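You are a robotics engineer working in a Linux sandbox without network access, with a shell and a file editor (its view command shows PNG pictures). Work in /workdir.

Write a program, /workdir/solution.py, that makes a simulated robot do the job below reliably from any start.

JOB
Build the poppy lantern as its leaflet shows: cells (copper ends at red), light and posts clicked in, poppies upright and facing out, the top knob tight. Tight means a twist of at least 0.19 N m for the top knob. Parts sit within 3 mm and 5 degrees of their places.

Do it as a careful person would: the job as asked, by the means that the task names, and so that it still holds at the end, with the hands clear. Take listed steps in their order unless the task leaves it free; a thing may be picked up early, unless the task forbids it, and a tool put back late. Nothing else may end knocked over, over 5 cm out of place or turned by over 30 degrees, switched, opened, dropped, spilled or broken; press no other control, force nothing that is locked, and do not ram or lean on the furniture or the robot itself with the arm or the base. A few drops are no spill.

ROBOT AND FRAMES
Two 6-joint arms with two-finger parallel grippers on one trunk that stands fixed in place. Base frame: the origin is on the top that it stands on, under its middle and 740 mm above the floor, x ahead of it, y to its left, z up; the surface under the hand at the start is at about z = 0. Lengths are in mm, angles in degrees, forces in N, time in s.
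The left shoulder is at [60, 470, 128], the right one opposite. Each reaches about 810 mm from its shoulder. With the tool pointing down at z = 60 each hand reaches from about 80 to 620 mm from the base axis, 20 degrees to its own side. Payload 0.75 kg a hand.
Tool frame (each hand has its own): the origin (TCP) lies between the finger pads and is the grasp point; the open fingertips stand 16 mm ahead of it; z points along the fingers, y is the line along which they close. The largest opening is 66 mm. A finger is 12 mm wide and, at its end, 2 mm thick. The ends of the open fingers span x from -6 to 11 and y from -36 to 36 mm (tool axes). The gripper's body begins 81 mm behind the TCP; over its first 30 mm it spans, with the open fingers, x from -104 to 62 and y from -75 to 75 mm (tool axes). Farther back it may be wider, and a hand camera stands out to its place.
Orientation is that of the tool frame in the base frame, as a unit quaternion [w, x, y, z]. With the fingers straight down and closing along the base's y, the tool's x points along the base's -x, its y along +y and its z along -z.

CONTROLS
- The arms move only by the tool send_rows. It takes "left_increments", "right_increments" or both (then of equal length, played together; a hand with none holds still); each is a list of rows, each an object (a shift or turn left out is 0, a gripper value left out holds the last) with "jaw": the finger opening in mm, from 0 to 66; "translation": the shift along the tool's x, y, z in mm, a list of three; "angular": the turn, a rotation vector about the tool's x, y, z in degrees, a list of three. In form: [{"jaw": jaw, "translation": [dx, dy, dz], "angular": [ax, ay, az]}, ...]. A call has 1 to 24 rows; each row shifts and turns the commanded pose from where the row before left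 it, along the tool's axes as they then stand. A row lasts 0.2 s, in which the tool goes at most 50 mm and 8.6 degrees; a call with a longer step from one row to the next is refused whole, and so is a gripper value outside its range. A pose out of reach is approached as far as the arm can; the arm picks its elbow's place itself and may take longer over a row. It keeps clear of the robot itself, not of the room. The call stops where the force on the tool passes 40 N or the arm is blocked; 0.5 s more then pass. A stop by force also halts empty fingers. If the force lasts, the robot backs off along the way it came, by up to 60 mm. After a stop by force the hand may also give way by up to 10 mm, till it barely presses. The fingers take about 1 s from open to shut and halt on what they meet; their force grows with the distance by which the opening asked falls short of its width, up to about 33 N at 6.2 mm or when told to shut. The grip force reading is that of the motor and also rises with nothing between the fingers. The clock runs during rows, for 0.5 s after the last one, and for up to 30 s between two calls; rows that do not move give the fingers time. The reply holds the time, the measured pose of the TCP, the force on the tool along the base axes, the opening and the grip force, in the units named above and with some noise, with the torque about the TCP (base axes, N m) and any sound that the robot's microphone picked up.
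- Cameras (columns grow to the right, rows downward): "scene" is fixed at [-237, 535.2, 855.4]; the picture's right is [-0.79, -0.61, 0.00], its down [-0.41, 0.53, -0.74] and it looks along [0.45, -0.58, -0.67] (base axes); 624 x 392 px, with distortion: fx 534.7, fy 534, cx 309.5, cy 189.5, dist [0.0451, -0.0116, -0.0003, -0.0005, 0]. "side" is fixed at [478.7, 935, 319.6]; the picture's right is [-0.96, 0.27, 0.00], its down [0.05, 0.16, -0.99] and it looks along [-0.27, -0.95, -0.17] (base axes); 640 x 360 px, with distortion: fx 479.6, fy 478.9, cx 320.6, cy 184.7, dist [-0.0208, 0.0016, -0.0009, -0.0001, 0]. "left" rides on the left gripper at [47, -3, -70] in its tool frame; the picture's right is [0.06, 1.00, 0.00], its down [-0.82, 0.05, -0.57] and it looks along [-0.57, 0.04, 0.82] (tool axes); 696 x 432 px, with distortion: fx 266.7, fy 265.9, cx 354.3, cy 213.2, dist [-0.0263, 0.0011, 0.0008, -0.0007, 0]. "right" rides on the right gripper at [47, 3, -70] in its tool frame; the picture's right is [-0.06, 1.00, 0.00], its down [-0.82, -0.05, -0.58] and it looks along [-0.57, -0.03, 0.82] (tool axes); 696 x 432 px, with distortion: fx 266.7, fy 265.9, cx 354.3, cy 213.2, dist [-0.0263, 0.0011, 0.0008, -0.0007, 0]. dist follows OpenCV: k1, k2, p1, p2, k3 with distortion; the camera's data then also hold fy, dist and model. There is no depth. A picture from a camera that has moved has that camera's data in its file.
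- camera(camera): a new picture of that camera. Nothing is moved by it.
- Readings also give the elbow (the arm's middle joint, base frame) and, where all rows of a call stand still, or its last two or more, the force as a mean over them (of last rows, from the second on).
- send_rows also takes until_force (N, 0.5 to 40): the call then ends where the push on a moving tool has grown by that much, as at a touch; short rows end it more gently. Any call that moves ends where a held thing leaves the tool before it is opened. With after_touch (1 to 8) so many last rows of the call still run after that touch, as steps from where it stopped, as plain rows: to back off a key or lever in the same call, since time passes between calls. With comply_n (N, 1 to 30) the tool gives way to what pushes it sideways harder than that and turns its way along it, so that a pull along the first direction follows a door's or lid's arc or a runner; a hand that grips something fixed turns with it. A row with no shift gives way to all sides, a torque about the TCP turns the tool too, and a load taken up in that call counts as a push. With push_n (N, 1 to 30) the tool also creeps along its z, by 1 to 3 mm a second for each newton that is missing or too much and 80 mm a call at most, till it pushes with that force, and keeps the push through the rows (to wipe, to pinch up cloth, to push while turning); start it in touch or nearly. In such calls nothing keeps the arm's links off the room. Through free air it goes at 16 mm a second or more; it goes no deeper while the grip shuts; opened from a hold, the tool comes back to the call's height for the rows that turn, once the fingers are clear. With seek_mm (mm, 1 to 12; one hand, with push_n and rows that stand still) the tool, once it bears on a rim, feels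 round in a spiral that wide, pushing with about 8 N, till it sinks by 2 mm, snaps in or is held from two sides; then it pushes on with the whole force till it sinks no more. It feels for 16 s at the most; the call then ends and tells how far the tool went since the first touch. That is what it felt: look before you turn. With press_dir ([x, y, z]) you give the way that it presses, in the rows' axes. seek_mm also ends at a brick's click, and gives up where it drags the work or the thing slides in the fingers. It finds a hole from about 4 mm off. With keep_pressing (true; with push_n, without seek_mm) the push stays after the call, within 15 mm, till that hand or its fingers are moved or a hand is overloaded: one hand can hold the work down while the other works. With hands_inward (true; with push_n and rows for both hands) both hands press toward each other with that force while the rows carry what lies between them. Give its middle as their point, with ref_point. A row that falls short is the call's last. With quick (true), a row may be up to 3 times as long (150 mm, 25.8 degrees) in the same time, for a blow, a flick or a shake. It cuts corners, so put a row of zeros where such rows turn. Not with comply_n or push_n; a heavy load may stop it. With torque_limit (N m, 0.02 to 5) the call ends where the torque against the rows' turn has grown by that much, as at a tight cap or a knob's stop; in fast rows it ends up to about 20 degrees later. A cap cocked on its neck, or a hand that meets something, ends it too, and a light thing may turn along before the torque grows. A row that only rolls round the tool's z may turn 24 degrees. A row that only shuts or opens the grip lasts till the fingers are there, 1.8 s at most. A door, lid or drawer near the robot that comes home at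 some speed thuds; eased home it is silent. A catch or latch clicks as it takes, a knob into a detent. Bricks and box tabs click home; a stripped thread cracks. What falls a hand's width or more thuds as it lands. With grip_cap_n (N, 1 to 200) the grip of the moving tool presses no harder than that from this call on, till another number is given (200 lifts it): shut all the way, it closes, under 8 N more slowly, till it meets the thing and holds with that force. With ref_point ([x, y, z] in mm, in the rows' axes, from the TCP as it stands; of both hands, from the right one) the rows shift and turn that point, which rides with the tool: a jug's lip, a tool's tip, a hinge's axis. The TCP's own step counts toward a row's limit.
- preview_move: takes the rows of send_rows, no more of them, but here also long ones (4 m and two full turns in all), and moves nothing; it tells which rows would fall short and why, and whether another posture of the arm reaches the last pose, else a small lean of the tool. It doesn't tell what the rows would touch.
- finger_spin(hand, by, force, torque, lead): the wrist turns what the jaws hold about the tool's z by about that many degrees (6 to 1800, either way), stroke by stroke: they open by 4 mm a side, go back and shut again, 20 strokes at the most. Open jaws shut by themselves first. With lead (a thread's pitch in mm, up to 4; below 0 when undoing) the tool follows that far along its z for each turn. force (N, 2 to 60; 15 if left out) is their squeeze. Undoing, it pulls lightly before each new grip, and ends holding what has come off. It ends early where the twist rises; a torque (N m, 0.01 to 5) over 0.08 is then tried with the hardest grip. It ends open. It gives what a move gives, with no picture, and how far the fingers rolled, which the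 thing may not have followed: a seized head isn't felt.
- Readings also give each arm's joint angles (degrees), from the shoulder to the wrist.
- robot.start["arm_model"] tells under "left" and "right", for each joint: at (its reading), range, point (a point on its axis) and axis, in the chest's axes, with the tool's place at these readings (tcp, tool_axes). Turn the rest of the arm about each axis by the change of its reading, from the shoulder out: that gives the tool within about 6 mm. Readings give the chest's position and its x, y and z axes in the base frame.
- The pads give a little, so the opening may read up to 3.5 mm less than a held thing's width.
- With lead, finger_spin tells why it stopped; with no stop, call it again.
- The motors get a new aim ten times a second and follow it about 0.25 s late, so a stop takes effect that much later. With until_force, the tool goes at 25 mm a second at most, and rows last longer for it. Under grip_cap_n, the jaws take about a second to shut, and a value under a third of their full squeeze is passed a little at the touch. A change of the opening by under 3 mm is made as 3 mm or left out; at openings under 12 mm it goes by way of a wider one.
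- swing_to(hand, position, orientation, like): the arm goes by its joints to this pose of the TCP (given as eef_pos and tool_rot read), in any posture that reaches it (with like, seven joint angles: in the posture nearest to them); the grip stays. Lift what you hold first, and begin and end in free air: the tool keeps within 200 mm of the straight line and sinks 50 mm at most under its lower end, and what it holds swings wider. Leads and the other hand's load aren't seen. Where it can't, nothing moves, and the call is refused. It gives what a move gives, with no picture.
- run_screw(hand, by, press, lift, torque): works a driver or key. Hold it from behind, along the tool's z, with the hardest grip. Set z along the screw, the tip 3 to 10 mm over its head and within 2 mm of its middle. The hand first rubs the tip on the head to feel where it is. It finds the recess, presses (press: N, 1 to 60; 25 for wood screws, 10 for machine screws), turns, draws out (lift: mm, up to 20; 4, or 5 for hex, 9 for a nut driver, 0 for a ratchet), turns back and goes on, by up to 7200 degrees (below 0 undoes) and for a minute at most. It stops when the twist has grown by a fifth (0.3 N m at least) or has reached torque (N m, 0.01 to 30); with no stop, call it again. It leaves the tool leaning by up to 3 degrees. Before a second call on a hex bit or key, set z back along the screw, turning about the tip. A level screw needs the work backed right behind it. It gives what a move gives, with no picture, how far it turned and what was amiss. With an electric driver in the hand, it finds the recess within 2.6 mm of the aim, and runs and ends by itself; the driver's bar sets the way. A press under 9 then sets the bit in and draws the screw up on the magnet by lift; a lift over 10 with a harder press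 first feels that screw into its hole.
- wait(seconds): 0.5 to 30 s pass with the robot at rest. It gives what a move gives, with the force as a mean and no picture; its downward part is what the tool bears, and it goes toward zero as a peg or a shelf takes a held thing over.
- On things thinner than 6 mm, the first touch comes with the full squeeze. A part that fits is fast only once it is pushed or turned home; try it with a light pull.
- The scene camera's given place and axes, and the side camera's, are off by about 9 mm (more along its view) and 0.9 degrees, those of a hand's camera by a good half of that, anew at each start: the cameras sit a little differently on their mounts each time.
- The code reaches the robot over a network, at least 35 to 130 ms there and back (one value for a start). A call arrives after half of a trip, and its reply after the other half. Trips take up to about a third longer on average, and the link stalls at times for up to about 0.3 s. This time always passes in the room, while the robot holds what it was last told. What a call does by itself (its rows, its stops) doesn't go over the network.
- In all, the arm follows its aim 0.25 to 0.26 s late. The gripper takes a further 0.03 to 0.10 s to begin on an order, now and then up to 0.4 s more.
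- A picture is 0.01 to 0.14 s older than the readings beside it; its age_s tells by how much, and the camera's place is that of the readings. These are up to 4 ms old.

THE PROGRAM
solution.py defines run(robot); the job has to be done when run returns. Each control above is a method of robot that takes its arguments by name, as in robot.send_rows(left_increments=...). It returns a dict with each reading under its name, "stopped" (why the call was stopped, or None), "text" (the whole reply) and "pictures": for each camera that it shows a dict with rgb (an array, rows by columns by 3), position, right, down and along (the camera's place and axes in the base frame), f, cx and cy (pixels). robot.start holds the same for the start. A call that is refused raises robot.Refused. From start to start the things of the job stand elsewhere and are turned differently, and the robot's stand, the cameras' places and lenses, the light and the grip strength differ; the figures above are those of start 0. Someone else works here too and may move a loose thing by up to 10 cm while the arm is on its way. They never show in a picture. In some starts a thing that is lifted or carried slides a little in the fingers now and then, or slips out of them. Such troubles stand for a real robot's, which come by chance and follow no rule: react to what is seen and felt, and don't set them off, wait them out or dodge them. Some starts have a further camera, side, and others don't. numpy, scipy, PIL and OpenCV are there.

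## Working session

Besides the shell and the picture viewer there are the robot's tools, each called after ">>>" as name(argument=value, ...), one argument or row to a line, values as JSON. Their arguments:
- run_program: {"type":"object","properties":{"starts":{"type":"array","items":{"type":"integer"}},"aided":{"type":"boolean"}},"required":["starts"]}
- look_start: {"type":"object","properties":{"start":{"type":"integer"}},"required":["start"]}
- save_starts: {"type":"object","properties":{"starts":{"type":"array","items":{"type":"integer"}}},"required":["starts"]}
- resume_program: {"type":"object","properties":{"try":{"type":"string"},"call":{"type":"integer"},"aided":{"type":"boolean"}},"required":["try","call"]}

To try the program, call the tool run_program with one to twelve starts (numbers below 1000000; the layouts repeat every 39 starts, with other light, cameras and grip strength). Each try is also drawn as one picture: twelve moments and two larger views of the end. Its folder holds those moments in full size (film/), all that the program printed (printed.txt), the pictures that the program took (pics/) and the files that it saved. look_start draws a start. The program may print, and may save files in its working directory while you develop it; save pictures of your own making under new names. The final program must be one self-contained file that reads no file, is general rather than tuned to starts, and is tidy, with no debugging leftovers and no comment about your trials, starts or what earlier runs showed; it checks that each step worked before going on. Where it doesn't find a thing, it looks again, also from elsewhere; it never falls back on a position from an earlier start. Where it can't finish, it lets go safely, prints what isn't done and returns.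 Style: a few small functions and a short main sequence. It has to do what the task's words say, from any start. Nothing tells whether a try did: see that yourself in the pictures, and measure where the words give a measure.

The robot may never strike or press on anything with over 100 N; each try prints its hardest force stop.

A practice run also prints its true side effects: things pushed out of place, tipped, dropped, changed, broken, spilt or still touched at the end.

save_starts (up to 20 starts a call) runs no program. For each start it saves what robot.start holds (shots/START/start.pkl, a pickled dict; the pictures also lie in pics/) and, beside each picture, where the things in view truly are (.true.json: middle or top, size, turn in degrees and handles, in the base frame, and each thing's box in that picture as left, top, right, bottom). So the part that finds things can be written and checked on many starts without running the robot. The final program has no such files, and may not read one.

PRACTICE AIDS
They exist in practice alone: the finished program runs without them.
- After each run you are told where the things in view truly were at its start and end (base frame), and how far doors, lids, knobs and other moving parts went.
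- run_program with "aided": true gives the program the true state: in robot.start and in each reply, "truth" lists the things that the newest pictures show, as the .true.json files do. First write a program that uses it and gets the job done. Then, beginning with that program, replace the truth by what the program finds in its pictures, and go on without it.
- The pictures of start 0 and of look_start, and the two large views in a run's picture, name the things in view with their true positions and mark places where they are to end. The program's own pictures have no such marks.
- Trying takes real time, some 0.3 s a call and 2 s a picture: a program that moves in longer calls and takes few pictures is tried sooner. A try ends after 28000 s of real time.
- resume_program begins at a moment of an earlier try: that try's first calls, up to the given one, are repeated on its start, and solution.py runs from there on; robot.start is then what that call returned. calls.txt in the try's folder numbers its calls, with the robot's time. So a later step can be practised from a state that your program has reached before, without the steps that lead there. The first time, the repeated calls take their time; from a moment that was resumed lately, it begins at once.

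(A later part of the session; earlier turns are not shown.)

```bash
cd /workdir && cat src/d_shapes.py src/e_vision.py src/f_find.py src/g_calibrate.py
```

```text
# ---------------------------------------------------------------- shapes

QUARTERS = [turn('z', angle) for angle in (0, 90, 180, 270)]


def block(x, y, z):
    return np.array(list(itertools.product(x, y, z)), float)


def ring(radius, z, sides=24):
    a = np.arange(sides) * 2 * np.pi / sides
    return np.c_[radius * np.cos(a), radius * np.sin(a), np.full(sides, z)]


def lathe(*profile, sides=24):
    return np.vstack([ring(radius, z, sides) for radius, z in profile])


def square(half, z):
    return apply(turn('z', 45), ring(half * 2 ** .5, z, 4))


def slab(half, bottom, top):
    return block((-half, half), (-half, half), (bottom, top))


def fourfold(points, x=0, y=0):
    return [apply(Q @ shift(x, y), points) for Q in QUARTERS]


def hull_edges(points):
    """The planes of a convex solid, and its edges with the normals of their two faces."""
    hull = ConvexHull(points)
    normals, edges = hull.equations[:, :3], []
    for i, (corners, neighbours) in enumerate(zip(hull.simplices, hull.neighbors)):
        edges += [(*points[np.delete(corners, k)], normals[i], normals[j])
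                  for k, j in enumerate(neighbours) if j > i and normals[i] @ normals[j] < .9999]
    return np.unique(hull.equations.round(5), axis=0), edges


class Kind:
    """The shape of a thing: convex solids, lines on them (a polyline and its face's normal), and faint bumps."""

    def __init__(self, name, solids, lines=(), bumps=(), step=2.):
        self.name, self.solids = name, solids
        self.planes, edges = zip(*map(hull_edges, solids))
        edges += ([(a, b, n, n) for line, n in lines for a, b in zip(line, line[1:])],)
        rows = []
        for k, group in enumerate(edges):
            for a, b, n1, n2 in group:
                count = max(1, int(norm(b - a) / step))
                rows += [np.r_[a + (b - a) * (i + .5) / count, (b - a) / count, n1, n2, k] for i in range(count)]
        rows = np.array(rows)
        drawn = rows[:, 12] == len(solids)
        for k, planes in enumerate(self.planes):
            buried = (rows[:, :3] @ planes[:, :3].T + planes[:, 3]).max(1) < .05
            keep = drawn | ~buried | (rows[:, 12] == k)
            rows, drawn = rows[keep], drawn[keep]
        self.points, self.pieces, self.left, self.right = np.split(rows[:, :12], 4, 1)
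        self.drawn, self.sharp = drawn, (self.left * self.right).sum(1) < .75
        self.boxes = [((s.max(0) + s.min(0)) / 2, np.ptp(s, axis=0) / 2) for s in (*solids, *bumps)]
        corners = np.vstack(solids)
        self.middle, self.half = (corners.max(0) + corners.min(0)) / 2, np.ptp(corners, axis=0) / 2
        self.bottom, radius = corners[:, 2].min(), min(self.half.min(), 8)
        fill = block(*(np.linspace(radius - h, h - radius, int(np.ceil(h / 12 + .3))) for h in self.half))
        self.balls = np.c_[fill + self.middle, np.full(len(fill), radius)]

    def hides(self, eye, points, grow=-.15):
        """Which points this shape covers for the eye."""
        hidden = np.zeros(len(points), bool)
        for planes in self.planes:
            a = planes[:, :3] @ eye + planes[:, 3] - grow
            b = points @ planes[:, :3].T + planes[:, 3] - grow
            t = a / np.where(a == b, 1e-9, a - b)
            enters = np.where(a > 0, np.where(b < 0, t, 2), 0).max(1)
            leaves = np.where((a <= 0) & (b > 0), t, 1).min(1)
            hidden |= enters < leaves
        return hidden

    def outline(self, eye):
        """The indices of the edge points that the eye sees."""
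        toward = eye - self.points
        left, right = (toward * self.left).sum(1) > 0, (toward * self.right).sum(1) > 0
        facing = (toward * self.left).sum(1) > .4 * norm(toward, axis=1)
        i = np.flatnonzero((left != right) | (left & self.sharp) | (facing & self.drawn))
        return i[~self.hides(eye, self.points[i])]


def openings(loops):
    return [(np.vstack([loop, loop[:1]]), UP) for loop in loops]


ALONG_X = turn('y', 90)
POST_SOCKETS = (-58.5, -19.5, 19.5, 58.5)
RACK_SLOTS = (-57, -19, 19, 57)

BASE = Kind('base', [slab(62, 0, 26)] + [block((x - 1.6, x + 1.6), (y - 7.7, y + 7.7), (25, 40))
                                          for x in (-27.7, 27.7) for y in (-26, 26)],
            openings(fourfold(square(5.25, 26), 46, 46) + [square(6.6, 26)]),
            [block((x - 2.5, x + 2.5), (y - 10.5, y + 10.5), (26, 35)) for x in (-20, 20) for y in (-26, 26)])
CELL = Kind('cell', [apply(ALONG_X, lathe((7, -24.5), (7, 24.3)))],
            [(apply(ALONG_X, ring(7.01, 8.4)[[k - 1, k]]), apply(ALONG_X, ring(1, 0, 48)[2 * k - 1]))
             for k in range(24)])
CHIP = np.array([(9.7, -1.8, -2.5), (9.7, 1.8, -2.5), (9.7, 1.8, 2.5), (9.7, -1.8, 2.5), (9.7, -1.8, -2.5)])
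STICK = Kind('light stick', [lathe((9, 8), (9, 58.7), (7.8, 59.8)), lathe((10.5, 0), (10.5, 12)), slab(6, -11.8, 1)],
             [(apply(turn('z', a) @ shift(z=z + .3), CHIP), turn('z', a)[:3, 0])
              for a in range(0, 360, 45) for z in (20, 30, 40, 50)])
POST = Kind('post', fourfold(np.vstack([block((2.2, 8), (2.2, 8), (0, 90)), block((4, 8), (4, 8), (95.3,))]))
            + [slab(4, 0, 94.5), slab(4.9, -12, 1), lathe((3.55, 92), (3.55, 101.8), (2, 103.3), sides=16)])
PANE = Kind('pane', [block((-1.5, 1.5), (-41, 41), (0, 92))])
FRAME = Kind('top frame', [slab(56.1, 0, 6.8), lathe((10.3, 6), (10.3, 24)), lathe((2.8, 23), (2.8, 48), sides=12)],
             openings(fourfold(ring(4.3, 6.8, 12), 46, 46) + fourfold(square(16.7, 6.8), 21.5, 21.5)))
ROOF = Kind('roof', [np.vstack([slab(61, 0, 5), [(0, 0, 26)]]), lathe((14, 10), (14, 37))],
            openings([ring(3.8, 37, 12)]))
KNOB = Kind('knob', [lathe((10, 0), (13, 11), (13, 18), (9.5, 26), (3, 30), sides=8)])
STAND = Kind('stand', [block((-110, 19.5), (-74.7, 74.7), (0, 4.5))]
             + [slab(8.3, 4, 19) + (0, y, 0) for y in POST_SOCKETS],
             bumps=[slab(10, 4, 19) + (-68, -45, 0)]
             + [block((x - 10.5, x + 10.5), (y - 2.5, y + 2.5), (4, 15)) for x in (-88, -48) for y in (16, 54)])
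RACK = Kind('rack', [block((-70, 70), (-50.3, 50.3), (0, 4.5))]
            + [block((x - 4.5, x + 4.5), (-45, 45), (4, 15)) for x in RACK_SLOTS])
LEAFLET = Kind('leaflet', [block((0, 3), (-211, 211), (0, 294))], step=6)
WALL = Kind('wall', [block((-500, 900), (-80, 0), (0, 900))], step=999)


@functools.cache
def hand_kind(width):
    finger = np.vstack([block((-1.5, 8.8), (0, 1.7), (15,)), block((-21, 19), (4.9, 24.4), (-37,)),
                        block((-25, 27), (6, 30), (-45, -62))]) + (0, width / 2, 0)
    return Kind('hand', [finger, finger * (1, -1, 1), block((-104, 30), (-75, 75), (-200, -78))], step=50)


class Thing:
    """A thing of some kind at the pose T, maybe in a seat; while it is held, grip is its pose in the tool frame."""

    def __init__(self, kind, T, seat=None):
        self.kind, self.T, self.seat, self.grip = kind, T, seat, None

    @property
    def middle(self):
        return apply(self.T, self.kind.middle)


class Seat:
    """A place on a carrier, or on the table, into which a thing slides down by depth."""

    def __init__(self, carrier, place, depth=0):
        self.carrier, self.place, self.depth = carrier, place, depth

    @property
    def T(self):
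        return self.carrier.T @ self.place if self.carrier else self.place


# ---------------------------------------------------------------- pictures

LINEAR = (np.arange(256, dtype=np.float32) / 255) ** 2.2
COLOURS = 'red', 'blue', 'copper', 'yellow', 'wood', 'dark', 'pale'


def ramp(x, zero, one):
    return np.clip((x - zero) / (one - zero), 0, 1)


def sample(image, uv, way=cv2.INTER_LINEAR):
    uv = uv.astype(np.float32)
    return cv2.remap(image, uv[..., 0], uv[..., 1], way, borderMode=cv2.BORDER_REPLICATE)


class View:
    """A picture from a hand's camera."""

    def __init__(self, arm, picture):
        self.arm, self.rgb = arm, np.asarray(picture['rgb'])
        self.focus = np.array([picture['f'], picture['fy']])
        self.centre, self.dist = np.array([picture['cx'], picture['cy']]), picture['dist']
        axes = Rotation.from_matrix(np.array([picture['right'], picture['down'], picture['along']]).T)
        self.reading = inverse(arm.hand, pose(axes.as_matrix(), picture['position']) @ inv(MOUNT[arm.hand]))
        self.fingers = hand_kind(round(arm.width))
        self.place()

    def place(self):
        self.tool = forward(self.arm.hand, self.reading + self.arm.offsets)
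        self.T = self.tool @ self.arm.mount

    def light(self):
        return LINEAR[self.rgb]

    def tones(self):
        return np.log(cv2.GaussianBlur(self.rgb.astype(np.float32), (0, 0), .7) + 4)

    def colours(self):
        """How much each pixel has of each of COLOURS, judged against the table's; last, where no finger is."""
        r, g, b = np.moveaxis(self.tones - self.arm.wood, 2, 0)
        r, b = r - g, b - g
        grey = ramp(r, -.04, -.1) * ramp(r, -.4, -.3) * ramp(b, .04, .12)
        free = np.ones(g.shape, np.float32)
        for finger in self.fingers.solids[:2]:
            corners = self.pixels(apply(inv(self.arm.mount), finger))[0]
            cv2.fillConvexPoly(free, cv2.convexHull(corners.round().astype(np.int32)), 0)
        colours = dict(red=ramp(r, .25, .5) * ramp(b, -.1, .05), blue=ramp(r, -.3, -.45),
                       copper=ramp(r, .06, .2) * ramp(b, -.05, -.2),
                       yellow=ramp(b + 1.5 * r, -.06, -.2) * ramp(r, .02, -.04) * ramp(g, -.2, .1),
                       wood=ramp(np.hypot(r, b), .14, .07) * ramp(g, -1.1, -.8),
                       dark=grey * ramp(g, -.1, -.35), pale=grey * ramp(g, -.3, 0))
        return np.dstack([colours[name] for name in COLOURS] + [free]) * cv2.erode(free, np.ones((7, 7)))[..., None]

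    def colours_at(self, points):
        """The colours at a grid of points; all zero where they are not in the picture."""
        uv, inside = self.pixels(apply(inv(self.T), points))
        return sample(self.colours, uv) * inside[..., None]

    def pixels(self, points):
        """The pixels of points in the camera's frame, and which of them lie in the picture."""
        x, y = (points[..., k] / np.maximum(points[..., 2], 1) for k in (0, 1))
        k1, k2, p1, p2, _ = self.dist
        r = np.minimum(x * x + y * y, 4)
        gain = 1 + r * (k1 + r * k2)
        uv = np.stack([x * gain + 2 * p1 * x * y + p2 * (r + 2 * x * x),
                       y * gain + 2 * p2 * x * y + p1 * (r + 2 * y * y)], -1) * self.focus + self.centre
        inside = (points[..., 2] > 10) & (uv > 3).all(-1) & (uv < np.array(self.rgb.shape[1::-1]) - 4).all(-1)
        return uv, inside

    def clear(self, points, things):
        """Which points neither the fingers nor these things hide."""
        free = np.ones(len(points), bool)
        for kind, T in [(self.fingers, self.tool)] + [(t.kind, t.T) for t in things]:
            eye, local = apply(inv(T), self.T[:3, 3]), apply(inv(T), points)
            free &= ~kind.hides(eye, local, .8 if kind is self.fingers else -.3)
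        return free

    def outline(self, kind, T, things):
        """Where a thing's edges should show: pixels, normals, weights, and their shift per twist of the thing."""
        seen = inv(self.T) @ T
        i = kind.outline(inv(seen)[:3, 3])
        i = i[self.pixels(apply(seen, kind.points[i]))[1]]
        i = i[self.clear(apply(T, kind.points[i]), things)]
        points = apply(seen, kind.points[i])
        uv = self.pixels(points)[0]
        along = self.pixels(apply(seen, kind.points[i] + .1 * kind.pieces[i]))[0] - uv
        length = norm(along, axis=1) + 1e-9
        normal = along[:, ::-1] * (1, -1) / length[:, None]
        across = np.c_[normal, -(normal * points[:, :2]).sum(1) / points[:, 2]] * self.focus[0] / points[:, 2:]
        across = across @ seen[:3, :3]
        return uv, normal, np.minimum(1, length / .3), np.c_[across, np.radians(np.cross(kind.points[i], across))]

    def edges(self, uv, normal, reach):
        """At which offsets along each normal the picture has edges, and how clear they are, from 0 to 1."""
        t = np.arange(-reach - 1, reach + 1.01, .5)
        line, along = uv[:, None] + t[:, None] * normal[:, None], normal[:, None, ::-1] * (1, -1)
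        profile = sum(sample(self.light, line + k * along, cv2.INTER_CUBIC) for k in (-1, 0, 1)) / 3
        slope = norm(profile[:, 3:] - profile[:, :-3], axis=2)
        level = norm(profile[:, 4:-1] + profile[:, 1:-4], axis=2) / 2
        before, here, after = slope[:, :-2], slope[:, 1:-1], slope[:, 2:]
        peak = (here > before) & (here >= after)
        offset = t[2:-3] + .25 + .25 * peak * (before - after) / np.where(peak, before - 2 * here + after, -1)
        strength = (here / (.06 * (level + .002) ** .6)) ** 3
        return offset, peak * strength / (1 + strength)


class Fit:
    """The pose at which a shape's edges best match those in some pictures.

    spread is how far the guess may be off, in its own frame; slack is how far each camera's pose may be.
    """

    def __init__(self, kind, guess, spread, views, things=(), reaches=(8, 4, 2.5), slack=.5):
        spread = np.r_[spread, np.tile(slack * np.array([1, 1, 1, .5, .5, .5]), len(views))]
        x = np.zeros(len(spread))
        self.T, self.score, self.seen, self.sure = guess, 0, 0, np.diag(spread[:6] ** -2.)
        for reach in reaches:
            parts = []
            for k, view in enumerate(views):
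                own = slice(6 + 6 * k, 12 + 6 * k)
                uv, normal, weight, moves = view.outline(kind, guess @ twist(x[:6]) @ twist(x[own]), things)
                if len(uv) > 5:
                    J = np.zeros((len(uv), len(x)))
                    J[:, :6] = J[:, own] = moves
                    parts.append((J, weight, *view.edges(uv, normal, reach)))
            if not parts:
                return
            J, weight, offset, strength = map(np.concatenate, zip(*parts))
            step = np.zeros(len(x))
            for blur in np.geomspace(reach / 2, max(.5, reach / 8), 8):
                near = strength * np.exp(-.5 * ((offset - (J @ step)[:, None]) / blur) ** 2)
                found = near.sum(1) + 1e-9
                pull = weight * found / (found + .25)
                weighted = J.T * pull / (2 * blur) ** 2
                H = weighted @ J + np.diag(spread ** -2.)
                step = np.linalg.solve(H, weighted @ ((near * offset).sum(1) / found) - x / spread ** 2)
            x += step
        self.T, self.score, self.seen = guess @ twist(x[:6]), pull.sum() / weight.sum(), weight.sum()
        self.sure = np.linalg.inv(np.linalg.inv(H)[:6, :6])


# ---------------------------------------------------------------- finding things

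def span(low, high, count):
    return np.linspace(low, high, count)


def fence(half_x, half_y, z, count=5):
    points = block(span(-half_x, half_x, count), span(-half_y, half_y, count), (z,))
    return points[(np.abs(points[:, :2]) == (half_x, half_y)).any(1)]


class Look:
    """How a thing at rest shows: (colour, weight, points) about its place on the table.

    period is the turn after which it looks the same; rests are the poses it may have about that place;
    spread is how far it may be from one of them.
    """

    def __init__(self, kind, probes, period, spread, rests=(np.eye(4),)):
        self.kind, self.probes, self.period, self.spread, self.rests = kind, probes, period, spread, rests


FLAT = 3, 3, .5, .3, .3, 4
LOOKS = {look.kind: look for look in [
    Look(BASE, [('dark', .8, block(span(-54, 54, 6), span(-54, 54, 6), (26,))), ('dark', -.8, fence(73, 73, 26)),
                ('red', .4, block((27.7,), (-29, -23, 23, 29), (36,)))], 360, FLAT),
    Look(FRAME, [('dark', 1, np.vstack([fence(47, 47, 6), ring(26, 6, 4)])), ('dark', -.6, square(23, 6)),
                 ('dark', -.6, fence(66, 66, 6))], 90, FLAT),
    Look(ROOF, [('red', 1, block(span(-54, 54, 5), span(-54, 54, 5), (6,))), ('red', -1, fence(69, 69, 6))], 90, FLAT),
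    Look(KNOB, [('dark', .6, ring(7, 16, 8)), ('dark', .4, ring(2, 26, 4)), ('dark', -1, ring(22, 16, 12))], 1,
         (3, 3, .5, .3, .3, 10), [turn('z', a) for a in (0, 15, 30)]),
    Look(CELL, [('blue', .6, block(span(-20, 4, 5), (-3, 3), (10,))), ('copper', .5, block((13, 20), (-3, 3), (10,))),
                ('blue', -.6, block((-16, 0), (-14, 14), (10,)))], 360, (3, 3, 3, .01, 6, 4),
         [shift(z=7), shift(z=14)]),
    Look(STICK, [('yellow', 1.5, block(span(-18, 18, 6), (-4, 4), (16,))),
                 ('pale', .4, block(span(-24, 24, 7), (0,), (10,))),
                 ('yellow', -1, np.vstack([block((-33, 33), (0,), (16,)), block((-10, 10), (-16, 16), (16,))]))],
         180, (3, 3, 3, 4, 5, 12), [shift(z=z) @ turn('y', lie) @ turn('z', a) @ shift(z=-35)
                                    for z in (10, 15) for lie in (-91, 91) for a in (0, 22, 45, 67)]),
    Look(STAND, [('pale', 1, block(span(-102, -22, 4), span(-66, 66, 5), (6,))),
                 ('pale', -1, fence(74, 84, 6) - (45, 0, 0)), ('red', .3, block((0,), POST_SOCKETS, (60,)))], 360, FLAT),
    Look(RACK, [('pale', .3, fence(64, 45, 6)), ('pale', 1, block(RACK_SLOTS, (-34, 0, 34), (95,))),
                ('wood', -1, fence(60, 42, 6)), ('pale', -.5, fence(85, 62, 6)),
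                ('pale', -.7, block((-76, -38, 0, 38, 76), (-34, 34), (95,)))], 180, FLAT),
    Look(LEAFLET, [('pale', 1, block((9,), span(-204, 204, 15), (6,))), ('pale', -1, block((-8,), span(-190, 190, 9), (6,))),
                   ('pale', -.3, block((6,), (-220, 220), (6,)))], 360, (3, 5, 1, .3, 1, 2), [turn('y', 25)])]}


class Chart:
    """The colours that some pictures agree on, over a part of the table."""
    CELL, RIM = 3, 75

    def __init__(self, views, low, high):
        self.views, self.layers = views, {}
        axes = [np.arange(a - self.CELL * self.RIM, b + self.CELL * self.RIM, self.CELL) for a, b in zip(low, high)]
        self.grid = np.dstack(np.meshgrid(*axes, 0., indexing='ij'))
        self.places = self.grid[self.RIM:-self.RIM, self.RIM:-self.RIM]

    def layer(self, colour, z):
        if z not in self.layers:
            points, total = self.grid + (0, 0, z), 0
            for view in self.views:
                near = 9e4 / ((points - view.T[:3, 3]) ** 2).sum(2, keepdims=True)
                total = total + view.colours_at(points) * np.minimum(near, 2).astype(np.float32)
            self.layers[z] = np.moveaxis(total[..., :-1] / (total[..., -1:] + .02), 2, 0).copy()
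        return self.layers[z][COLOURS.index(colour)]

    def places_like(self, look, count):
        """The best matching places for a look, as (score, pose on the table)."""
        rows, columns = self.places.shape[:2]
        best, yaws = np.full((rows, columns), -9, np.float32), np.zeros((rows, columns))
        for yaw in range(0, look.period, 4):
            score = np.zeros_like(best)
            for colour, weight, points in look.probes:
                cells = (apply(turn('z', yaw), points)[:, :2] / self.CELL).round().astype(int) + self.RIM
                score += weight / len(points) * sum(self.layer(colour, z)[i:i + rows, j:j + columns]
                                                    for (i, j), z in zip(cells, points[:, 2]))
            yaws[score > best] = yaw
            best = np.maximum(best, score)
        peaks = np.argwhere(best == ndimage.maximum_filter(best, 9))
        peaks = sorted(map(tuple, peaks), key=lambda at: -best[at])[:count]
        return [(best[at], shift(*self.places[at]) @ turn('z', yaws[at])) for at in peaks]


def table_tone(views):
    """The colour of the table in these pictures: the commonest one on it."""
    points = block(span(80, 440, 40), span(-450, 200, 60), (0,))
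    tones = []
    for view in views:
        uv, inside = view.pixels(apply(inv(view.T), points))
        tones.append(sample(view.tones, uv[None])[0, inside & view.clear(points, ())])
    tones = np.vstack(tones)
    hue = tones[:, ::2] - tones[:, 1:2]
    warm = hue[:, 0] - hue[:, 1] > .2
    return np.median(tones[warm & (norm(hue - np.median(hue[warm], 0), axis=1) < .08)], 0)


def best_views(kind, T, views, things, count=4):
    """The pictures that show most of a shape."""
    return sorted(views, key=lambda view: -view.outline(kind, T, things)[2].sum())[:count]


def best_fit(kind, guesses, spread, views, things=(), shaken=0, **options):
    """The best fit from these guesses, each also shaken a few times by its spread."""
    rng = np.random.default_rng(0)
    guesses = [*guesses] + [T @ twist(.6 * rng.normal(0, spread)) for T in guesses for _ in range(shaken)]
    return max((Fit(kind, T, spread, views, things, **options) for T in guesses),
               key=lambda fit: fit.score * min(1, fit.seen / 30))


def find(kind, chart, things, count=1):
    """Up to count things of this kind in the chart's pictures, apart from those known."""
    look, found = LOOKS[kind], []
    for match, place in chart.places_like(look, count + 2):
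        if match > .5:
            guesses = [place @ rest for rest in look.rests]
            views = best_views(kind, guesses[0], chart.views, things)
            fit = best_fit(kind, guesses, look.spread, views, things, shaken=4 // len(guesses))
            found.append((match + fit.score, Thing(kind, fit.T)))
            DEBUG.append((kind, match, fit.score, fit.T))
    chosen = []
    for merit, thing in sorted(found, key=lambda pair: -pair[0]):
        if merit > 1.1 and all(norm(thing.middle - t.middle) > 12 for t in things + chosen if t.kind is kind):
            chosen.append(thing)
    return chosen[:count]


def table_edge(chart):
    """The y at which the table ends on the right."""
    x, y = chart.grid[:, 0, 0], chart.grid[0, :, 1]
    wood = chart.layer('wood', 0)[(x > 200) & (x < 480)].mean(0)
    return y[np.argmin(np.cumsum(wood[y < -450] - .25))]


DEBUG = []


# ---------------------------------------------------------------- calibration

TABLE = (-30, -620), (600, 260)
JOINT_ERROR, MOUNT_ERROR = [1.5, 1.5, 1.5, 3, 3, 3], [5, 5, 5, .5, .5, .5]


def sight_base(view, near):
    """The base as one uncalibrated picture shows it, within 15 cm of a place."""
    chart = Chart([view], near[:2] - 150, near[:2] + 150)
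    (_, place), = chart.places_like(LOOKS[BASE], 1)
    return best_fit(BASE, [place, place @ QUARTERS[1]], (6, 6, 10, 3, 3, 4), [view], shaken=2,
                    reaches=(14, 8, 4, 2.5), slack=.01)


def adjust(arms, sights, base):
    """Sets the arms' joint offsets and camera mounts so that all sights of the base agree.

    Returns the base's pose and the misfit of each sight.
    """
    terms = []
    for view, fit in sights:
        quarter = turn('z', 90 * round(heading((inv(base) @ fit.T)[:2, 0]) / 90))
        noise = np.linalg.inv(fit.sure) + np.diag([.2, .2, .2, .07, .07, .07]) ** 2
        terms.append((view, inv(fit.T) @ view.T, quarter, np.linalg.inv(np.linalg.cholesky(noise))))
    spread = np.r_[40, 40, 10, np.tile(JOINT_ERROR + MOUNT_ERROR, len(arms))]

    def misfit(x):
        for arm, own in zip(arms, x[3:].reshape(-1, 12)):
            arm.offsets, arm.mount = own[:6], MOUNT[arm.hand] @ twist(own[6:])
        T = base @ shift(*x[:2]) @ turn('z', x[2])
        for view, *_ in terms:
            view.place()
        return np.concatenate([W @ untwist(seen @ inv(view.T) @ T @ Q) for view, seen, Q, W in terms] + [x / spread])

    x = least_squares(misfit, np.zeros(len(spread)), loss='soft_l1', x_scale=spread, max_nfev=25).x
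    return base @ shift(*x[:2]) @ turn('z', x[2]), norm(misfit(x)[:-len(x)].reshape(-1, 6), axis=1)


def calibrate(arms, views, base):
    """Calibrates the arms on pictures of the base; returns its pose, or None if the pictures disagree."""
    sights = [(view, sight_base(view, base[:3, 3])) for view in views]
    for _ in range(2):
        sights = [(view, fit) for view, fit in sights if fit.score > .58 and fit.seen > 100]
        if any(sum(view.arm is arm for view, _ in sights) < 6 for arm in arms):
            return None
        base, misfit = adjust(arms, sights, base)
        DEBUG.append(misfit)
        for view in views:
            view.place()
        sights = [(view, Fit(BASE, base, (3, 3, 3, 1, 1, 1), [view], reaches=(10, 5, 2.5), slack=.01))
                  for view in views]
    return base
```

```bash
cd /workdir && cat src/h_bench.py src/i_plan.py src/j_build.py src/x_dev.py src/y4.py
```

```text
# ---------------------------------------------------------------- moving about and looking

PARK = {'left': shift(300, 400, 300) @ DOWN, 'right': shift(320, -400, 290) @ DOWN}
SURVEY = {'right': [(330, -420, 90), (290, -300, 90), (340, -200, 90), (210, -90, 90), (180, -130, -90),
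                    (340, -190, -90), (280, -280, -90)],
          'left': [(330, 140, -90), (200, 80, -90), (280, 60, 90)]}
UNSEEN = Kind('unseen', [block((60, 700), (-400, 400), (0, 130)), block((200, 700), (-600, 600), (0, 130)),
                         block((530, 800), (-600, 700), (0, 280)), block((-400, 900), (-900, -560), (0, 900))], step=999)
BEYOND = Kind('beyond', [block((150, 800), (250, 800), (0, 70)), block((520, 800), (200, 800), (0, 280))], step=999)
SEATS = {(STAND, POST): [(shift(0, y, 19), 12) for y in POST_SOCKETS],
         (RACK, PANE): [(shift(x, 0, 6.5), 9) for x in RACK_SLOTS],
         (BASE, CELL): [(shift(0, y, 36), 12) for y in (-26, 26)],
         (BASE, STICK): [(shift(z=26.5), 12)],
         (BASE, POST): [(Q @ shift(46, 46, 26), 12) for Q in QUARTERS],
         (BASE, PANE): [(Q @ shift(46, 0, 27), 102) for Q in QUARTERS],
         (BASE, FRAME): [(shift(z=121.3), 8)],
         (BASE, ROOF): [(shift(z=128), 41)],
         (BASE, KNOB): [(shift(z=165), 5)]}


def view_pose(point, distance, bearing, slope, roll):
    """The tool pose whose camera sees a point from that bearing and slope, clear of the fingers."""
    return (shift(*point) @ turn('z', bearing) @ turn('y', slope) @ DOWN @ turn('z', roll) @ turn('y', 16)
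            @ shift(.276 * distance - 47, 0, 70 - .961 * distance))


def travel(a, b):
    return norm((a - b) * (2, 1.5, 1.5, 1.2, 1.2, .5))


class Bench:
    """The two arms, and what is known of the things on the table."""

    def __init__(self, robot):
        self.robot, self.arms = robot, [Arm(robot, 'right'), Arm(robot, 'left')]
        self.things, self.rng = [Thing(UNSEEN, np.eye(4))], np.random.default_rng(0)
        self.base = self.chart = None

    def other(self, arm):
        return self.arms[arm is self.arms[0]]

    def of_kind(self, kind):
        return [t for t in self.things if t.kind is kind]

    def besides(self, thing):
        return [t for t in self.things if t is not thing]

    def empty_seats(self, kind, carriers=(BASE, RACK, STAND)):
        seats = [Seat(carrier, place, depth) for carrier in self.things if carrier.kind in carriers
                 for place, depth in SEATS.get((carrier.kind, kind), ())]
        return [seat for seat in seats if all(norm(t.T[:3, 3] - seat.T[:3, 3]) > 10 for t in self.of_kind(kind))]

    def go(self, arm, T, yields=True):
        """Moves the tool to T through free space; the other arm makes way if need be and if it yields."""
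        goal, other, body = arm.solve(T), self.other(arm), Space.body(arm.width, arm.load)
        if goal is None:
            raise Trouble('a place is out of reach')
        space = Space(arm, self.things, other)
        free = space.gap(goal, body) >= min(60 if yields else 25, Space(arm, self.things).gap(goal, body))
        way = space.route(goal, body) if free else None
        if way is None and not yields:
            return False
        if way is None:
            self.go(other, PARK[other.hand], yields=False)
            way = Space(arm, self.things, other).route(goal, body)
        if way is None or not arm.glide(way):
            raise Trouble(f'the {arm.hand} arm did not get through')
        return True

    def viewpoints(self, arm, point, distances, slopes, ignore=None, count=60):
        """Free tool poses, with their joint angles, from which the camera has the point in sight."""
        space, body, found = Space(arm, self.things, self.other(arm)), Space.body(arm.width, arm.load), []
        for _ in range(60 * count):
            T = view_pose(point, *self.rng.uniform(*np.transpose([distances, (-180, 180), slopes, (-60, 60)])))
            q = arm.solve(T)
            if q is not None and space.gap(q, body) > 25:
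                eye = (T @ arm.mount)[:3, 3]
                if not any(t.kind.hides(apply(inv(t.T), eye), apply(inv(t.T), [point]))[0]
                           for t in self.things if t is not ignore and t.kind is not UNSEEN):
                    found.append((T, q))
            if len(found) == count:
                break
        return found

    def look_from(self, arm, T):
        self.go(arm, T)
        return arm.look()

    def overview(self, arm):
        views = [self.look_from(arm, shift(x, y, 270) @ turn('z', yaw) @ DOWN) for x, y, yaw in SURVEY[arm.hand]]
        arm.wood = table_tone(views)
        return views

    def circle(self, arm, point, count=8):
        """Pictures of a point from postures that differ as much as they can."""
        self.go(self.other(arm), PARK[self.other(arm).hand])
        choice = self.viewpoints(arm, point, (200, 330), (0, 50), count=150)
        chosen = sorted(choice, key=lambda c: travel(c[1], arm.q))[:1]
        while len(chosen) < min(count, len(choice)):
            chosen.append(max(choice, key=lambda c: min(travel(c[1], q) for _, q in chosen)))
        return [self.look_from(arm, T) for T, _ in sorted(chosen, key=lambda c: -c[1][5])]

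    def survey(self):
        """Calibrates the arms and finds everything on the table."""
        right, left = self.arms
        for arm in left, right:
            self.go(arm, PARK[arm.hand])
            arm.resync()
        views = self.overview(right)
        (_, base), = Chart(views, *TABLE).places_like(LOOKS[BASE], 1)
        close = self.circle(right, base[:3, 3] + 21 * UP)
        self.go(right, PARK['right'])
        views += self.overview(left)
        close += self.circle(left, base[:3, 3] + 21 * UP)
        self.go(left, PARK['left'])
        if calibrate(self.arms, views + close, base) is None:
            raise Trouble('the cameras could not be calibrated')
        self.chart = Chart(views, *TABLE)
        things = [Thing(WALL, shift(y=table_edge(self.chart))), Thing(BEYOND, np.eye(4))]
        for kind, count in (BASE, 1), (STAND, 1), (RACK, 1), (ROOF, 1), (FRAME, 1), (LEAFLET, 1), (KNOB, 1), (CELL, 2), (STICK, 1):
            things += find(kind, self.chart, things, count)
        self.things, (self.base,) = things, [t for t in things if t.kind is BASE]
        stand, rack = self.of_kind(STAND)[0], self.of_kind(RACK)[0]
        self.things += [Thing(kind, seat.T, seat) for kind in (POST, PANE) for seat in self.empty_seats(kind, (STAND, RACK))]
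        for pane in self.of_kind(PANE):
            others = self.besides(pane)
            pane.T = best_fit(PANE, [pane.T @ turn('y', a) for a in (-3, 0, 3)], (1, 1, .5, .3, 1.5, 1),
                              best_views(PANE, pane.T, views + close, others, 6), others, reaches=(5, 3, 2.5)).T
        if sum(poppy_side(pane, views + close, self.besides(pane)) for pane in self.of_kind(PANE)) < 0:
            for pane in self.of_kind(PANE):
                pane.T = pane.T @ QUARTERS[2]
        for t in self.things: log(t.kind.name, t.middle, heading(t.T[:2, 0]), t.T[:3, 2])  #dev


def poppy_side(pane, views, things):
    """How much redder a pane's front is than its back."""
    points = apply(pane.T, block((0,), span(-16, 16, 5), span(48, 72, 5)))
    sums = np.full((2, 2), (0, 3.))
    for view in views:
        toward = view.T[:3, 3] - points[12]
        facing = toward @ pane.T[:3, 0] / norm(toward)
        seen = view.colours_at(points[None])[0] * view.clear(points, things)[:, None]
        sums[int(facing < 0)] += seen[:, [0, -1]].sum(0) * max(0, abs(facing) - .12)
    front, back = sums[:, 0] / sums[:, 1]
    log('poppy', front, back, sums[:, 1])  #dev
    return front - back


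# ---------------------------------------------------------------- choosing grasps

LEANS = 0, -15, 15, -30, 30, -45, 45, -60, 60
LYING = turn('y', -90)
HOVER = 55


def turns(axis, angles):
    return [turn(axis, angle) for angle in angles]


def grasps(points, frames, leans, beyond, across=3):
    """Tool poses from above, the fingertips so far beyond a point, each with a cost; the first point is best."""
    return [(shift(*point) @ frame @ turn('y', lean) @ DOWN @ shift(-across, 0, beyond - 15 - abs(lean) / 30),
             norm(np.subtract(point, points[0])) / 8) for point in points for frame in frames for lean in leans]


class Part:
    """How a kind of thing is handled.

    dip is how far the fingers go down around it; twins are the turns that leave it the same;
    rests are its poses when it is set down on the table for a new grasp.
    """

    def __init__(self, kind, width, dip, grasps, twins, rests=()):
        self.kind, self.width, self.dip, self.grasps, self.twins, self.rests = kind, width, dip, grasps, twins, rests
        self.opening = max(width + 11, 17)
        self.body = Space.body(self.opening)


def crosswise(rolls):
    return [turn('z', roll) @ inv(LYING) @ half for roll in rolls for half in QUARTERS[::2]]


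EIGHTHS = turns('z', range(0, 360, 45))
PARTS = {part.kind: part for part in [
    Part(CELL, 14, 15, grasps(block((0, -6, 6, -12, 12), (0,), (0,)), QUARTERS[::2], LEANS[:7], 4.5),
         turns('x', (0, -11, 11, -22, 22, -33, 33)), [E @ shift(z=7) for E in EIGHTHS]),
    Part(STICK, 18, 19, grasps(block((0,), (0,), (42, 50, 30)), crosswise((0, -14, 14)), LEANS, 5.5),
         QUARTERS, [E @ shift(z=10) @ turn('y', -91.5) @ shift(z=-30) for E in EIGHTHS]),
    Part(POST, 16, 34, grasps([(0, 0, 82)], QUARTERS[:1], LEANS, 11) + grasps([(0, 0, 66)], crosswise((0,)), LEANS, 5),
         QUARTERS, [E @ shift(z=8) @ LYING @ shift(z=-46) for E in EIGHTHS]),
    Part(PANE, 3, 22, grasps(block((0,), (0, -12, 12), (83,)), QUARTERS[1::2], LEANS, 10), QUARTERS[:1]),
    Part(FRAME, 21, 25, grasps([(0, 0, 17)], turns('z', (0, 22, 45, 68)), LEANS[:7], 6), QUARTERS, QUARTERS[:1]),
    Part(ROOF, 28, 16, grasps([(0, 0, 31)], turns('z', (0, 22, 45, 68)), LEANS[:7], 6), QUARTERS, QUARTERS[:1]),
    Part(KNOB, 24, 25, grasps([(0, 0, 14.5)], [turn('z', 22.5)], LEANS, 7, 0), EIGHTHS, QUARTERS[:1])]}


def strain(q, T):
    """How awkward a posture is: by the tool's lean, a stretched elbow and joints near their ends."""
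    near = np.maximum(0, 15 - np.minimum(q - LOWEST, HIGHEST - q))
    return 6 * (1 + T[2, 2]) + max(0, 45 - q[2]) / 12 + near.sum() / 10 + abs(q[3]) / 90 + abs(q[5]) / 400


class Planner:
    """Finds the arm and the grasp that take a thing to a seat, if need be by way of another place."""

    def __init__(self, bench, thing):
        self.bench, self.thing, self.part = bench, thing, PARTS[thing.kind]
        self.spaces = {arm: Space(arm, bench.besides(thing)) for arm in bench.arms}
        self.spin = turn('z', heading(thing.T[2, :2]) if thing.kind is STICK else 0)
        self.grasps = [self.spin @ G for G, _ in self.part.grasps]
        self.extras = [extra for _, extra in self.part.grasps] + [0]

    def cost(self, arm, T, depth):
        """What it costs to come straight down to the tool pose T; infinite without reach or room."""
        way, gaps = [], []
        for z in 0, 8, self.part.dip, depth + 25, max(HOVER, depth + 30):
            way.append(arm.solve(shift(z=z) @ T))
            if way[-1] is None:
                return np.inf
        for q in way + [way[3] - RUN_UP]:
            gaps.append(self.spaces[arm].gap(q, self.part.body))
            if gaps[-1] < (2 if len(gaps) > 1 else -1):
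                return np.inf
        return strain(way[0], T) + max(0, 1 - gaps[0]) + max(0, 8 - min(gaps[1:])) / 2

    def options(self, T, depth, holds):
        """For each hold (arm, grasp's index) that works with the thing at T: its cost and the best twin."""
        found = {}
        for arm, k in holds:
            cost, i = min((self.cost(arm, T @ S @ self.grasps[k], depth), i) for i, S in enumerate(self.part.twins))
            if cost < np.inf:
                found[arm, k] = cost + self.extras[k] / 2, self.part.twins[i]
        return found

    def stations(self):
        """Free places where the thing can be set down: near the right arm, and between the arms."""
        kind, space = self.thing.kind, self.spaces[self.bench.arms[0]]
        seats = self.bench.empty_seats(kind, (BASE, RACK) if kind is PANE else (STAND,))
        if kind is PANE:
            return seats + [Seat(seat.carrier, seat.place @ QUARTERS[2], seat.depth) for seat in seats]
        spots, radius = block(span(130, 450, 17), span(-380, 160, 28), (0,)), max(norm(kind.half[:2]), kind.half[2])
        room = np.array([space.clearance(np.array([[x, y, 5, radius]])) for x, y, _ in spots])
        chosen = {np.argmax(np.minimum(room, 45) - norm(spots - (x, y, 0), axis=1) / 6)
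                  for x, y in ((230, -120), (330, -280), (200, 20))}
        return seats + [Seat(None, shift(*spots[k]) @ rest @ inv(self.spin))
                        for k in chosen if room[k] > 8 for rest in self.part.rests]

    def plan(self, seats):
        """The next move toward one of the seats: the arm, its grasp, where to, and the twin to put there."""
        thing = self.thing
        holds = list(itertools.product(self.bench.arms, range(len(self.grasps))))
        if thing.grip is None:
            here = self.options(thing.T, thing.seat.depth if thing.seat else 0, holds)
        else:
            here = {(arm, len(self.grasps)): (0, np.eye(4)) for arm in self.bench.arms if arm.load is thing}
            self.grasps.append(inv(thing.grip))
        moves = [(here[h][0] + 1.5 * cost, h, seat, twin)
                 for seat in seats for h, (cost, twin) in self.endings(seat, here).items()]
        if min((move[0] for move in moves), default=np.inf) > (10 if thing.grip is None else 14):
            finish = {}
            for seat in seats:
                for h, (cost, _) in self.endings(seat, holds).items():
                    finish[h] = min(1.5 * cost, finish.get(h, np.inf))
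            useful = sorted(here, key=lambda h: here[h][0])[:12] + sorted(finish, key=finish.get)[:20]
            for seat in self.stations():
                there = self.options(seat.T, seat.depth, dict.fromkeys(useful))
                onward = min((there[h][0] + finish[h] for h in there if h in finish),
                             default=30 + norm(seat.T[:2, 3] - (250, -170)) / 20)
                moves += [(here[h][0] + there[h][0] + 4 + onward, h, seat, there[h][1]) for h in there if h in here]
        if not moves:
            raise Trouble(f'no grasp takes the {thing.kind.name} on')
        cost, (arm, k), seat, twin = min(moves, key=lambda move: move[0])
        self.total = cost  #dev
        return arm, here[arm, k][1] @ self.grasps[k], seat, twin

    def endings(self, seat, holds):
        """The options at a final seat; the knob has to be held along its axis to be turned."""
        upright = [h for h in holds if self.thing.kind is not KNOB or self.grasps[h[1]][2, 2] < -.99]
        return self.options(seat.T, seat.depth, upright)


# ---------------------------------------------------------------- handling

FINGERTIP = 3, 0, 10
SPREADS = {BASE: FLAT, STAND: FLAT, RACK: FLAT, FRAME: FLAT, ROOF: FLAT, KNOB: (3, 3, .5, .3, .3, 10),
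           CELL: (3, 3, 2, .01, 4, 4), STICK: (3, 3, 3, 4, 4, 12), POST: (1.5, 1.5, .7, .8, .8, 3),
           PANE: (1, 1, .5, .4, 1.5, 1)}


def state(arm, ref):  #dev
    r = arm.reply; h = arm.hand  #dev
    return untwist(arm.T @ inv(ref))[3:], arm.T[:3, 3] - ref[:3, 3], 'F', np.array(r[h + '_wrist_force']), 'w', arm.width, r[h + '_gripper_force']  #dev


def ground(thing):
    """Puts a cell or the stick that seems to be sunk in the table level onto it."""
    rest = {CELL: 7, STICK: 9.7}.get(thing.kind)
    if rest and thing.middle[2] < rest + 1.5:
        thing.T = shift(z=rest - .5 - thing.middle[2]) @ thing.T


def push_home(arm, T, depth, clicks):
    """Lowers the load into its seat, which the tool pose T stands for; tells whether it is home."""
    z, ahead, arm.clicked = depth + 2.5, 0, False
    low = LOW.get(arm.load.kind, 3)  #dev
    while not arm.clicked:
        z -= 10 if 15 < z < depth - 15 else 4
        arm.plumb(T, z, 4)
        log('  z', z, *state(arm, T))  #dev
        height = arm.height(T)
        ahead = min(ahead, height - z)
        if height - z - ahead > (15 if clicks and height < 7.5 else 3.5):
            break
    for _ in range(2):
        if arm.clicked or not clicks and arm.height(T) < low:
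            break
        height = arm.height(T)
        arm.plumb(T, height - 1.5, 4)
        arm.feel(22 if clicks else 8)
        log('  seek', *state(arm, T))  #dev
        if arm.height(T) > height - 20:
            break
    if not arm.adrift:
        arm.plumb(T, arm.height(T) - 1, 4)
    return arm.clicked if clicks else arm.height(T) < low


LOW = {ROOF: 25, KNOB: 25}  #dev


class Builder(Bench):
    """Takes parts to their seats."""

    def blockers(self, thing):
        hands = [Thing(hand_kind(round(arm.width)), arm.T) for arm in self.arms]
        loads = [Thing(arm.load.kind, arm.T @ arm.load.grip) for arm in self.arms if arm.load not in (None, thing)]
        return self.besides(thing) + hands + loads

    def move(self, thing, T):
        for rider in self.things:
            if rider.seat and rider.seat.carrier is thing:
                rider.T = T @ inv(thing.T) @ rider.T
        thing.T = T

    def locate(self, thing, views, scale=1., needed=True):
        """Corrects a thing's pose by these pictures."""
        spread = scale * np.array(SPREADS[thing.kind])
        guesses = [thing.T]
        if thing.kind is PANE and scale == 1:
            upright = pose(turn('z', heading(thing.T[:2, 0]))[:3, :3], thing.T[:3, 3])
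            guesses = [upright @ shift(x) @ turn('y', lean) for x in (-3, 0, 3) for lean in (-3, 0, 3)]
        fit = best_fit(thing.kind, guesses, spread, views, self.blockers(thing), shaken=8 // len(guesses))
        log('  locate', thing.kind.name, fit.score, fit.seen, untwist(inv(thing.T) @ fit.T))  #dev
        if fit.score > .5 and fit.seen > 20:
            self.move(thing, fit.T)
            ground(thing)
        elif needed:
            raise Trouble(f'the {thing.kind.name} is not where it was')

    def pick(self, arm, thing, G):
        part, depth = PARTS[thing.kind], thing.seat.depth if thing.seat else 0
        spin = (lambda: turn('z', heading(thing.T[2, :2]))) if thing.kind is STICK else (lambda: np.eye(4))
        G = inv(spin()) @ G
        arm.jaw(part.opening)
        self.go(arm, shift(z=HOVER) @ thing.T @ spin() @ G)
        views = [arm.look()]
        if thing.seat and thing.seat.carrier:
            self.locate(thing.seat.carrier, views, needed=False)
        self.locate(thing, views)
        arm.settle(shift(z=part.dip) @ thing.T @ spin() @ G, FINGERTIP, .8)
        views.append(arm.look())
        self.locate(thing, views, .5)
        keep('pick', views, [thing])  #dev
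        T = thing.T @ spin() @ G
        arm.plumb(T, 0, 5)
        log('  down', *state(arm, T))  #dev
        arm.jaw(0)
        arm.send([arm.goal] * 2)
        log('  shut', *state(arm, T))  #dev
        self.things.remove(thing)
        arm.load, thing.grip, thing.seat = thing, inv(arm.T) @ thing.T, None
        arm.rise(T, depth + 30)
        log('  up', *state(arm, shift(z=depth + 30) @ T), inverse(arm.hand, shift(z=depth + 30) @ T) - arm.q, inverse(arm.hand, shift(z=depth + 30) @ T) - inverse(arm.hand, T))  #dev
        self.check_grip(arm, [arm.look()], 1)

    def check_grip(self, arm, views, scale):
        """Finds how the load sits in the hand; the last picture is that hand's own."""
        thing, tool = arm.load, views[-1].tool
        spread = scale * np.array([2, 2, 2, .01 if thing.kind is CELL else 2.5, 2.5, 8 if thing.kind is STICK else 2.5])
        guesses = [tool @ thing.grip @ E for E in EIGHTHS[:2 if thing.kind is STICK else 1]]
        fit = best_fit(thing.kind, guesses, spread, views, self.blockers(thing), shaken=4, slack=.15)
        log('  grip', fit.score, fit.seen, untwist(inv(tool @ thing.grip) @ fit.T), np.sqrt(np.diag(np.linalg.inv(fit.sure))))  #dev
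        thing.T, thing.grip = fit.T, inv(arm.T) @ fit.T
        keep('grip', views, [thing])  #dev

    def watch(self, arm, point):
        """A picture of a point from the side, by the other arm, if that gets near enough."""
        other = self.other(arm)
        choice = self.viewpoints(other, point, (200, 330), (50, 78), count=30)
        for T, _ in sorted(choice, key=lambda c: travel(c[1], other.q) + .5 * norm(c[0][:3, 3] - point))[:3]:
            if self.go(other, T, yields=False):
                return [other.look()]
        return []

    def sight(self, arm, seat):
        """Measures the seat's carrier and the load in the same pictures."""
        carrier = seat.carrier
        views = self.watch(arm, apply(seat.T, (0, 0, seat.depth + 10))) + [arm.look()]
        self.locate(carrier, views)
        for view in views:
            fit = Fit(carrier.kind, carrier.T, (.7, .7, .7, .25, .25, .25), [view], self.blockers(carrier), (4, 2.5), .01)
            log('  anchor', view.arm.hand, fit.score, fit.seen, untwist(inv(carrier.T) @ fit.T))  #dev
            if fit.score > .5:
                view.T, view.tool = carrier.T @ inv(fit.T) @ view.T, carrier.T @ inv(fit.T) @ view.tool
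        self.check_grip(arm, views, .7)

    def set_down(self, arm, T):
        arm.settle(shift(z=5) @ T, FINGERTIP, 2)
        arm.plumb(T, -2.5, 3)
        log('  set', *state(arm, T))  #dev
        return T

    def insert(self, arm, seat, twin):
        thing = arm.load
        for attempt in range(5):
            self.sight(arm, seat)
            T = seat.T @ twin @ inv(thing.grip)
            arm.settle(shift(z=seat.depth + 2.5) @ T, apply(thing.grip, (0, 0, thing.kind.bottom)), .4)
            if push_home(arm, T, seat.depth, seat.carrier.kind is BASE and thing.kind in (CELL, STICK, POST)):
                return T
            keep('blocked', [self.other(arm).look(), arm.look()], [Thing(thing.kind, arm.T @ thing.grip), self.base])  #dev
            arm.rise(T, seat.depth + 25)
        raise Trouble(f'the {thing.kind.name} does not go in')

    def place(self, arm, seat, twin):
        thing, part = arm.load, PARTS[arm.load.kind]
        self.go(arm, shift(z=seat.depth + 25) @ seat.T @ twin @ inv(thing.grip))
        T = self.insert(arm, seat, twin) if seat.carrier else self.set_down(arm, seat.T @ twin @ inv(thing.grip))
        arm.jaw(part.opening)
        log('  open', *state(arm, T))  #dev
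        arm.load, thing.grip, thing.T, thing.seat = None, None, seat.T, seat
        self.things.append(thing)
        arm.rise(T, HOVER)
        views = [self.other(arm).look(), arm.look()]
        fit = best_fit(thing.kind, [seat.T], (2, 2, 3, 3, 3, 3), views, self.blockers(thing), shaken=6)
        log('  placed', fit.score, fit.seen, untwist(inv(seat.T) @ fit.T))  #dev
        keep('placed', views, [Thing(thing.kind, fit.T), self.base])  #dev

    def bring(self, thing, seats):
        while thing.seat not in seats:
            arm, G, seat, _ = Planner(self, thing).plan(seats)
            log('PICK', thing.kind.name, arm.hand, 'lean', np.degrees(np.arccos(-(thing.T @ G)[2, 2])), seat in seats, 'call', self.robot.n)  #dev
            self.pick(arm, thing, G)
            _, _, seat, twin = Planner(self, thing).plan(seats)
            log('PLACE lean', np.degrees(np.arccos(-(seat.T @ twin @ inv(thing.grip))[2, 2])), seat in seats, 'call', self.robot.n)  #dev
            self.place(arm, seat, twin)


import pickle, time, traceback
np.set_printoptions(suppress=True, linewidth=250, precision=2)
REC = []
def log(*a): print(*[np.round(x, 2) if isinstance(x, (float, np.floating)) else x for x in a], flush=True)
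class Spy:
    def __init__(s, robot): s.robot, s.start, s.Refused, s.n, s.known = robot, robot.start, robot.Refused, 0, set(robot.start)
    def __getattr__(s, name):
        def call(**k):
            r = getattr(s.robot, name)(**k); s.n += 1; s.last = r
            extra = {a: b for a, b in r.items() if a not in s.known and a not in ('truth', 'taken') and 'allow a turn' not in a and 'mean force' not in a and not a.startswith('stopped in')}
            if extra or r.get('stopped'): log('   CALL', s.n, name, str(r.get('stopped'))[:90], *extra.values())
            return r
        return call
def keep(tag, views, items):
    REC.append((tag, [(cv2.imencode('.png', v.rgb)[1], v.arm.hand, v.T.copy(), v.tool.copy(), v.focus, v.centre, v.dist, v.arm.width, v.arm.wood, v.arm.mount) for v in views], [(t.kind.name, t.T.copy()) for t in items]))
def run(robot):
    spy = Spy(robot)
    try: main(spy)
    except Exception: traceback.print_exc(file=__import__('sys').stdout)
    pickle.dump(REC, open('rec.pkl', 'wb'))
_ins = Builder.insert
def insert(self, arm, seat, twin):
    T = _ins(self, arm, seat, twin)
    if arm.load.kind in (FRAME, ROOF, KNOB): keep('home', [self.other(arm).look(), arm.look()], [Thing(arm.load.kind, arm.T @ arm.load.grip), self.base])
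    if arm.load.kind is KNOB:
        for _ in range(2):
            arm.note(self.robot.finger_spin(hand=arm.hand, by=1440, force=15, torque=.3, lead=1.0)); log('  spin', *state(arm, T), arm.reply[arm.hand + '_torque'])
            log('TEXT', ' '.join(l for l in arm.reply['text'].split('\n') if not l.startswith(('left_', 'right_', 'chest'))))
            keep('spun', [self.other(arm).look(), arm.look()], [Thing(arm.load.kind, arm.T @ arm.load.grip), self.base])
            if arm.reply['stopped']: break
        arm.aim, arm.adrift = arm.reading - sag(arm.reading), True
    return T
Builder.insert = insert
def main(robot):
    B = Builder(robot); B.survey(); log('calls', robot.n)
    for t in B.things: ground(t)
    for kind in CELL, STICK, POST, PANE, FRAME, ROOF, KNOB:
        for t in sorted(B.of_kind(kind), key=lambda t: norm(t.T[:3, 3] - SHOULDER['right'])):
            B.bring(t, B.empty_seats(kind, (BASE,)))
    for arm in B.arms: B.go(arm, PARK[arm.hand])
    for _ in range(30): log(' ' * 90)
```

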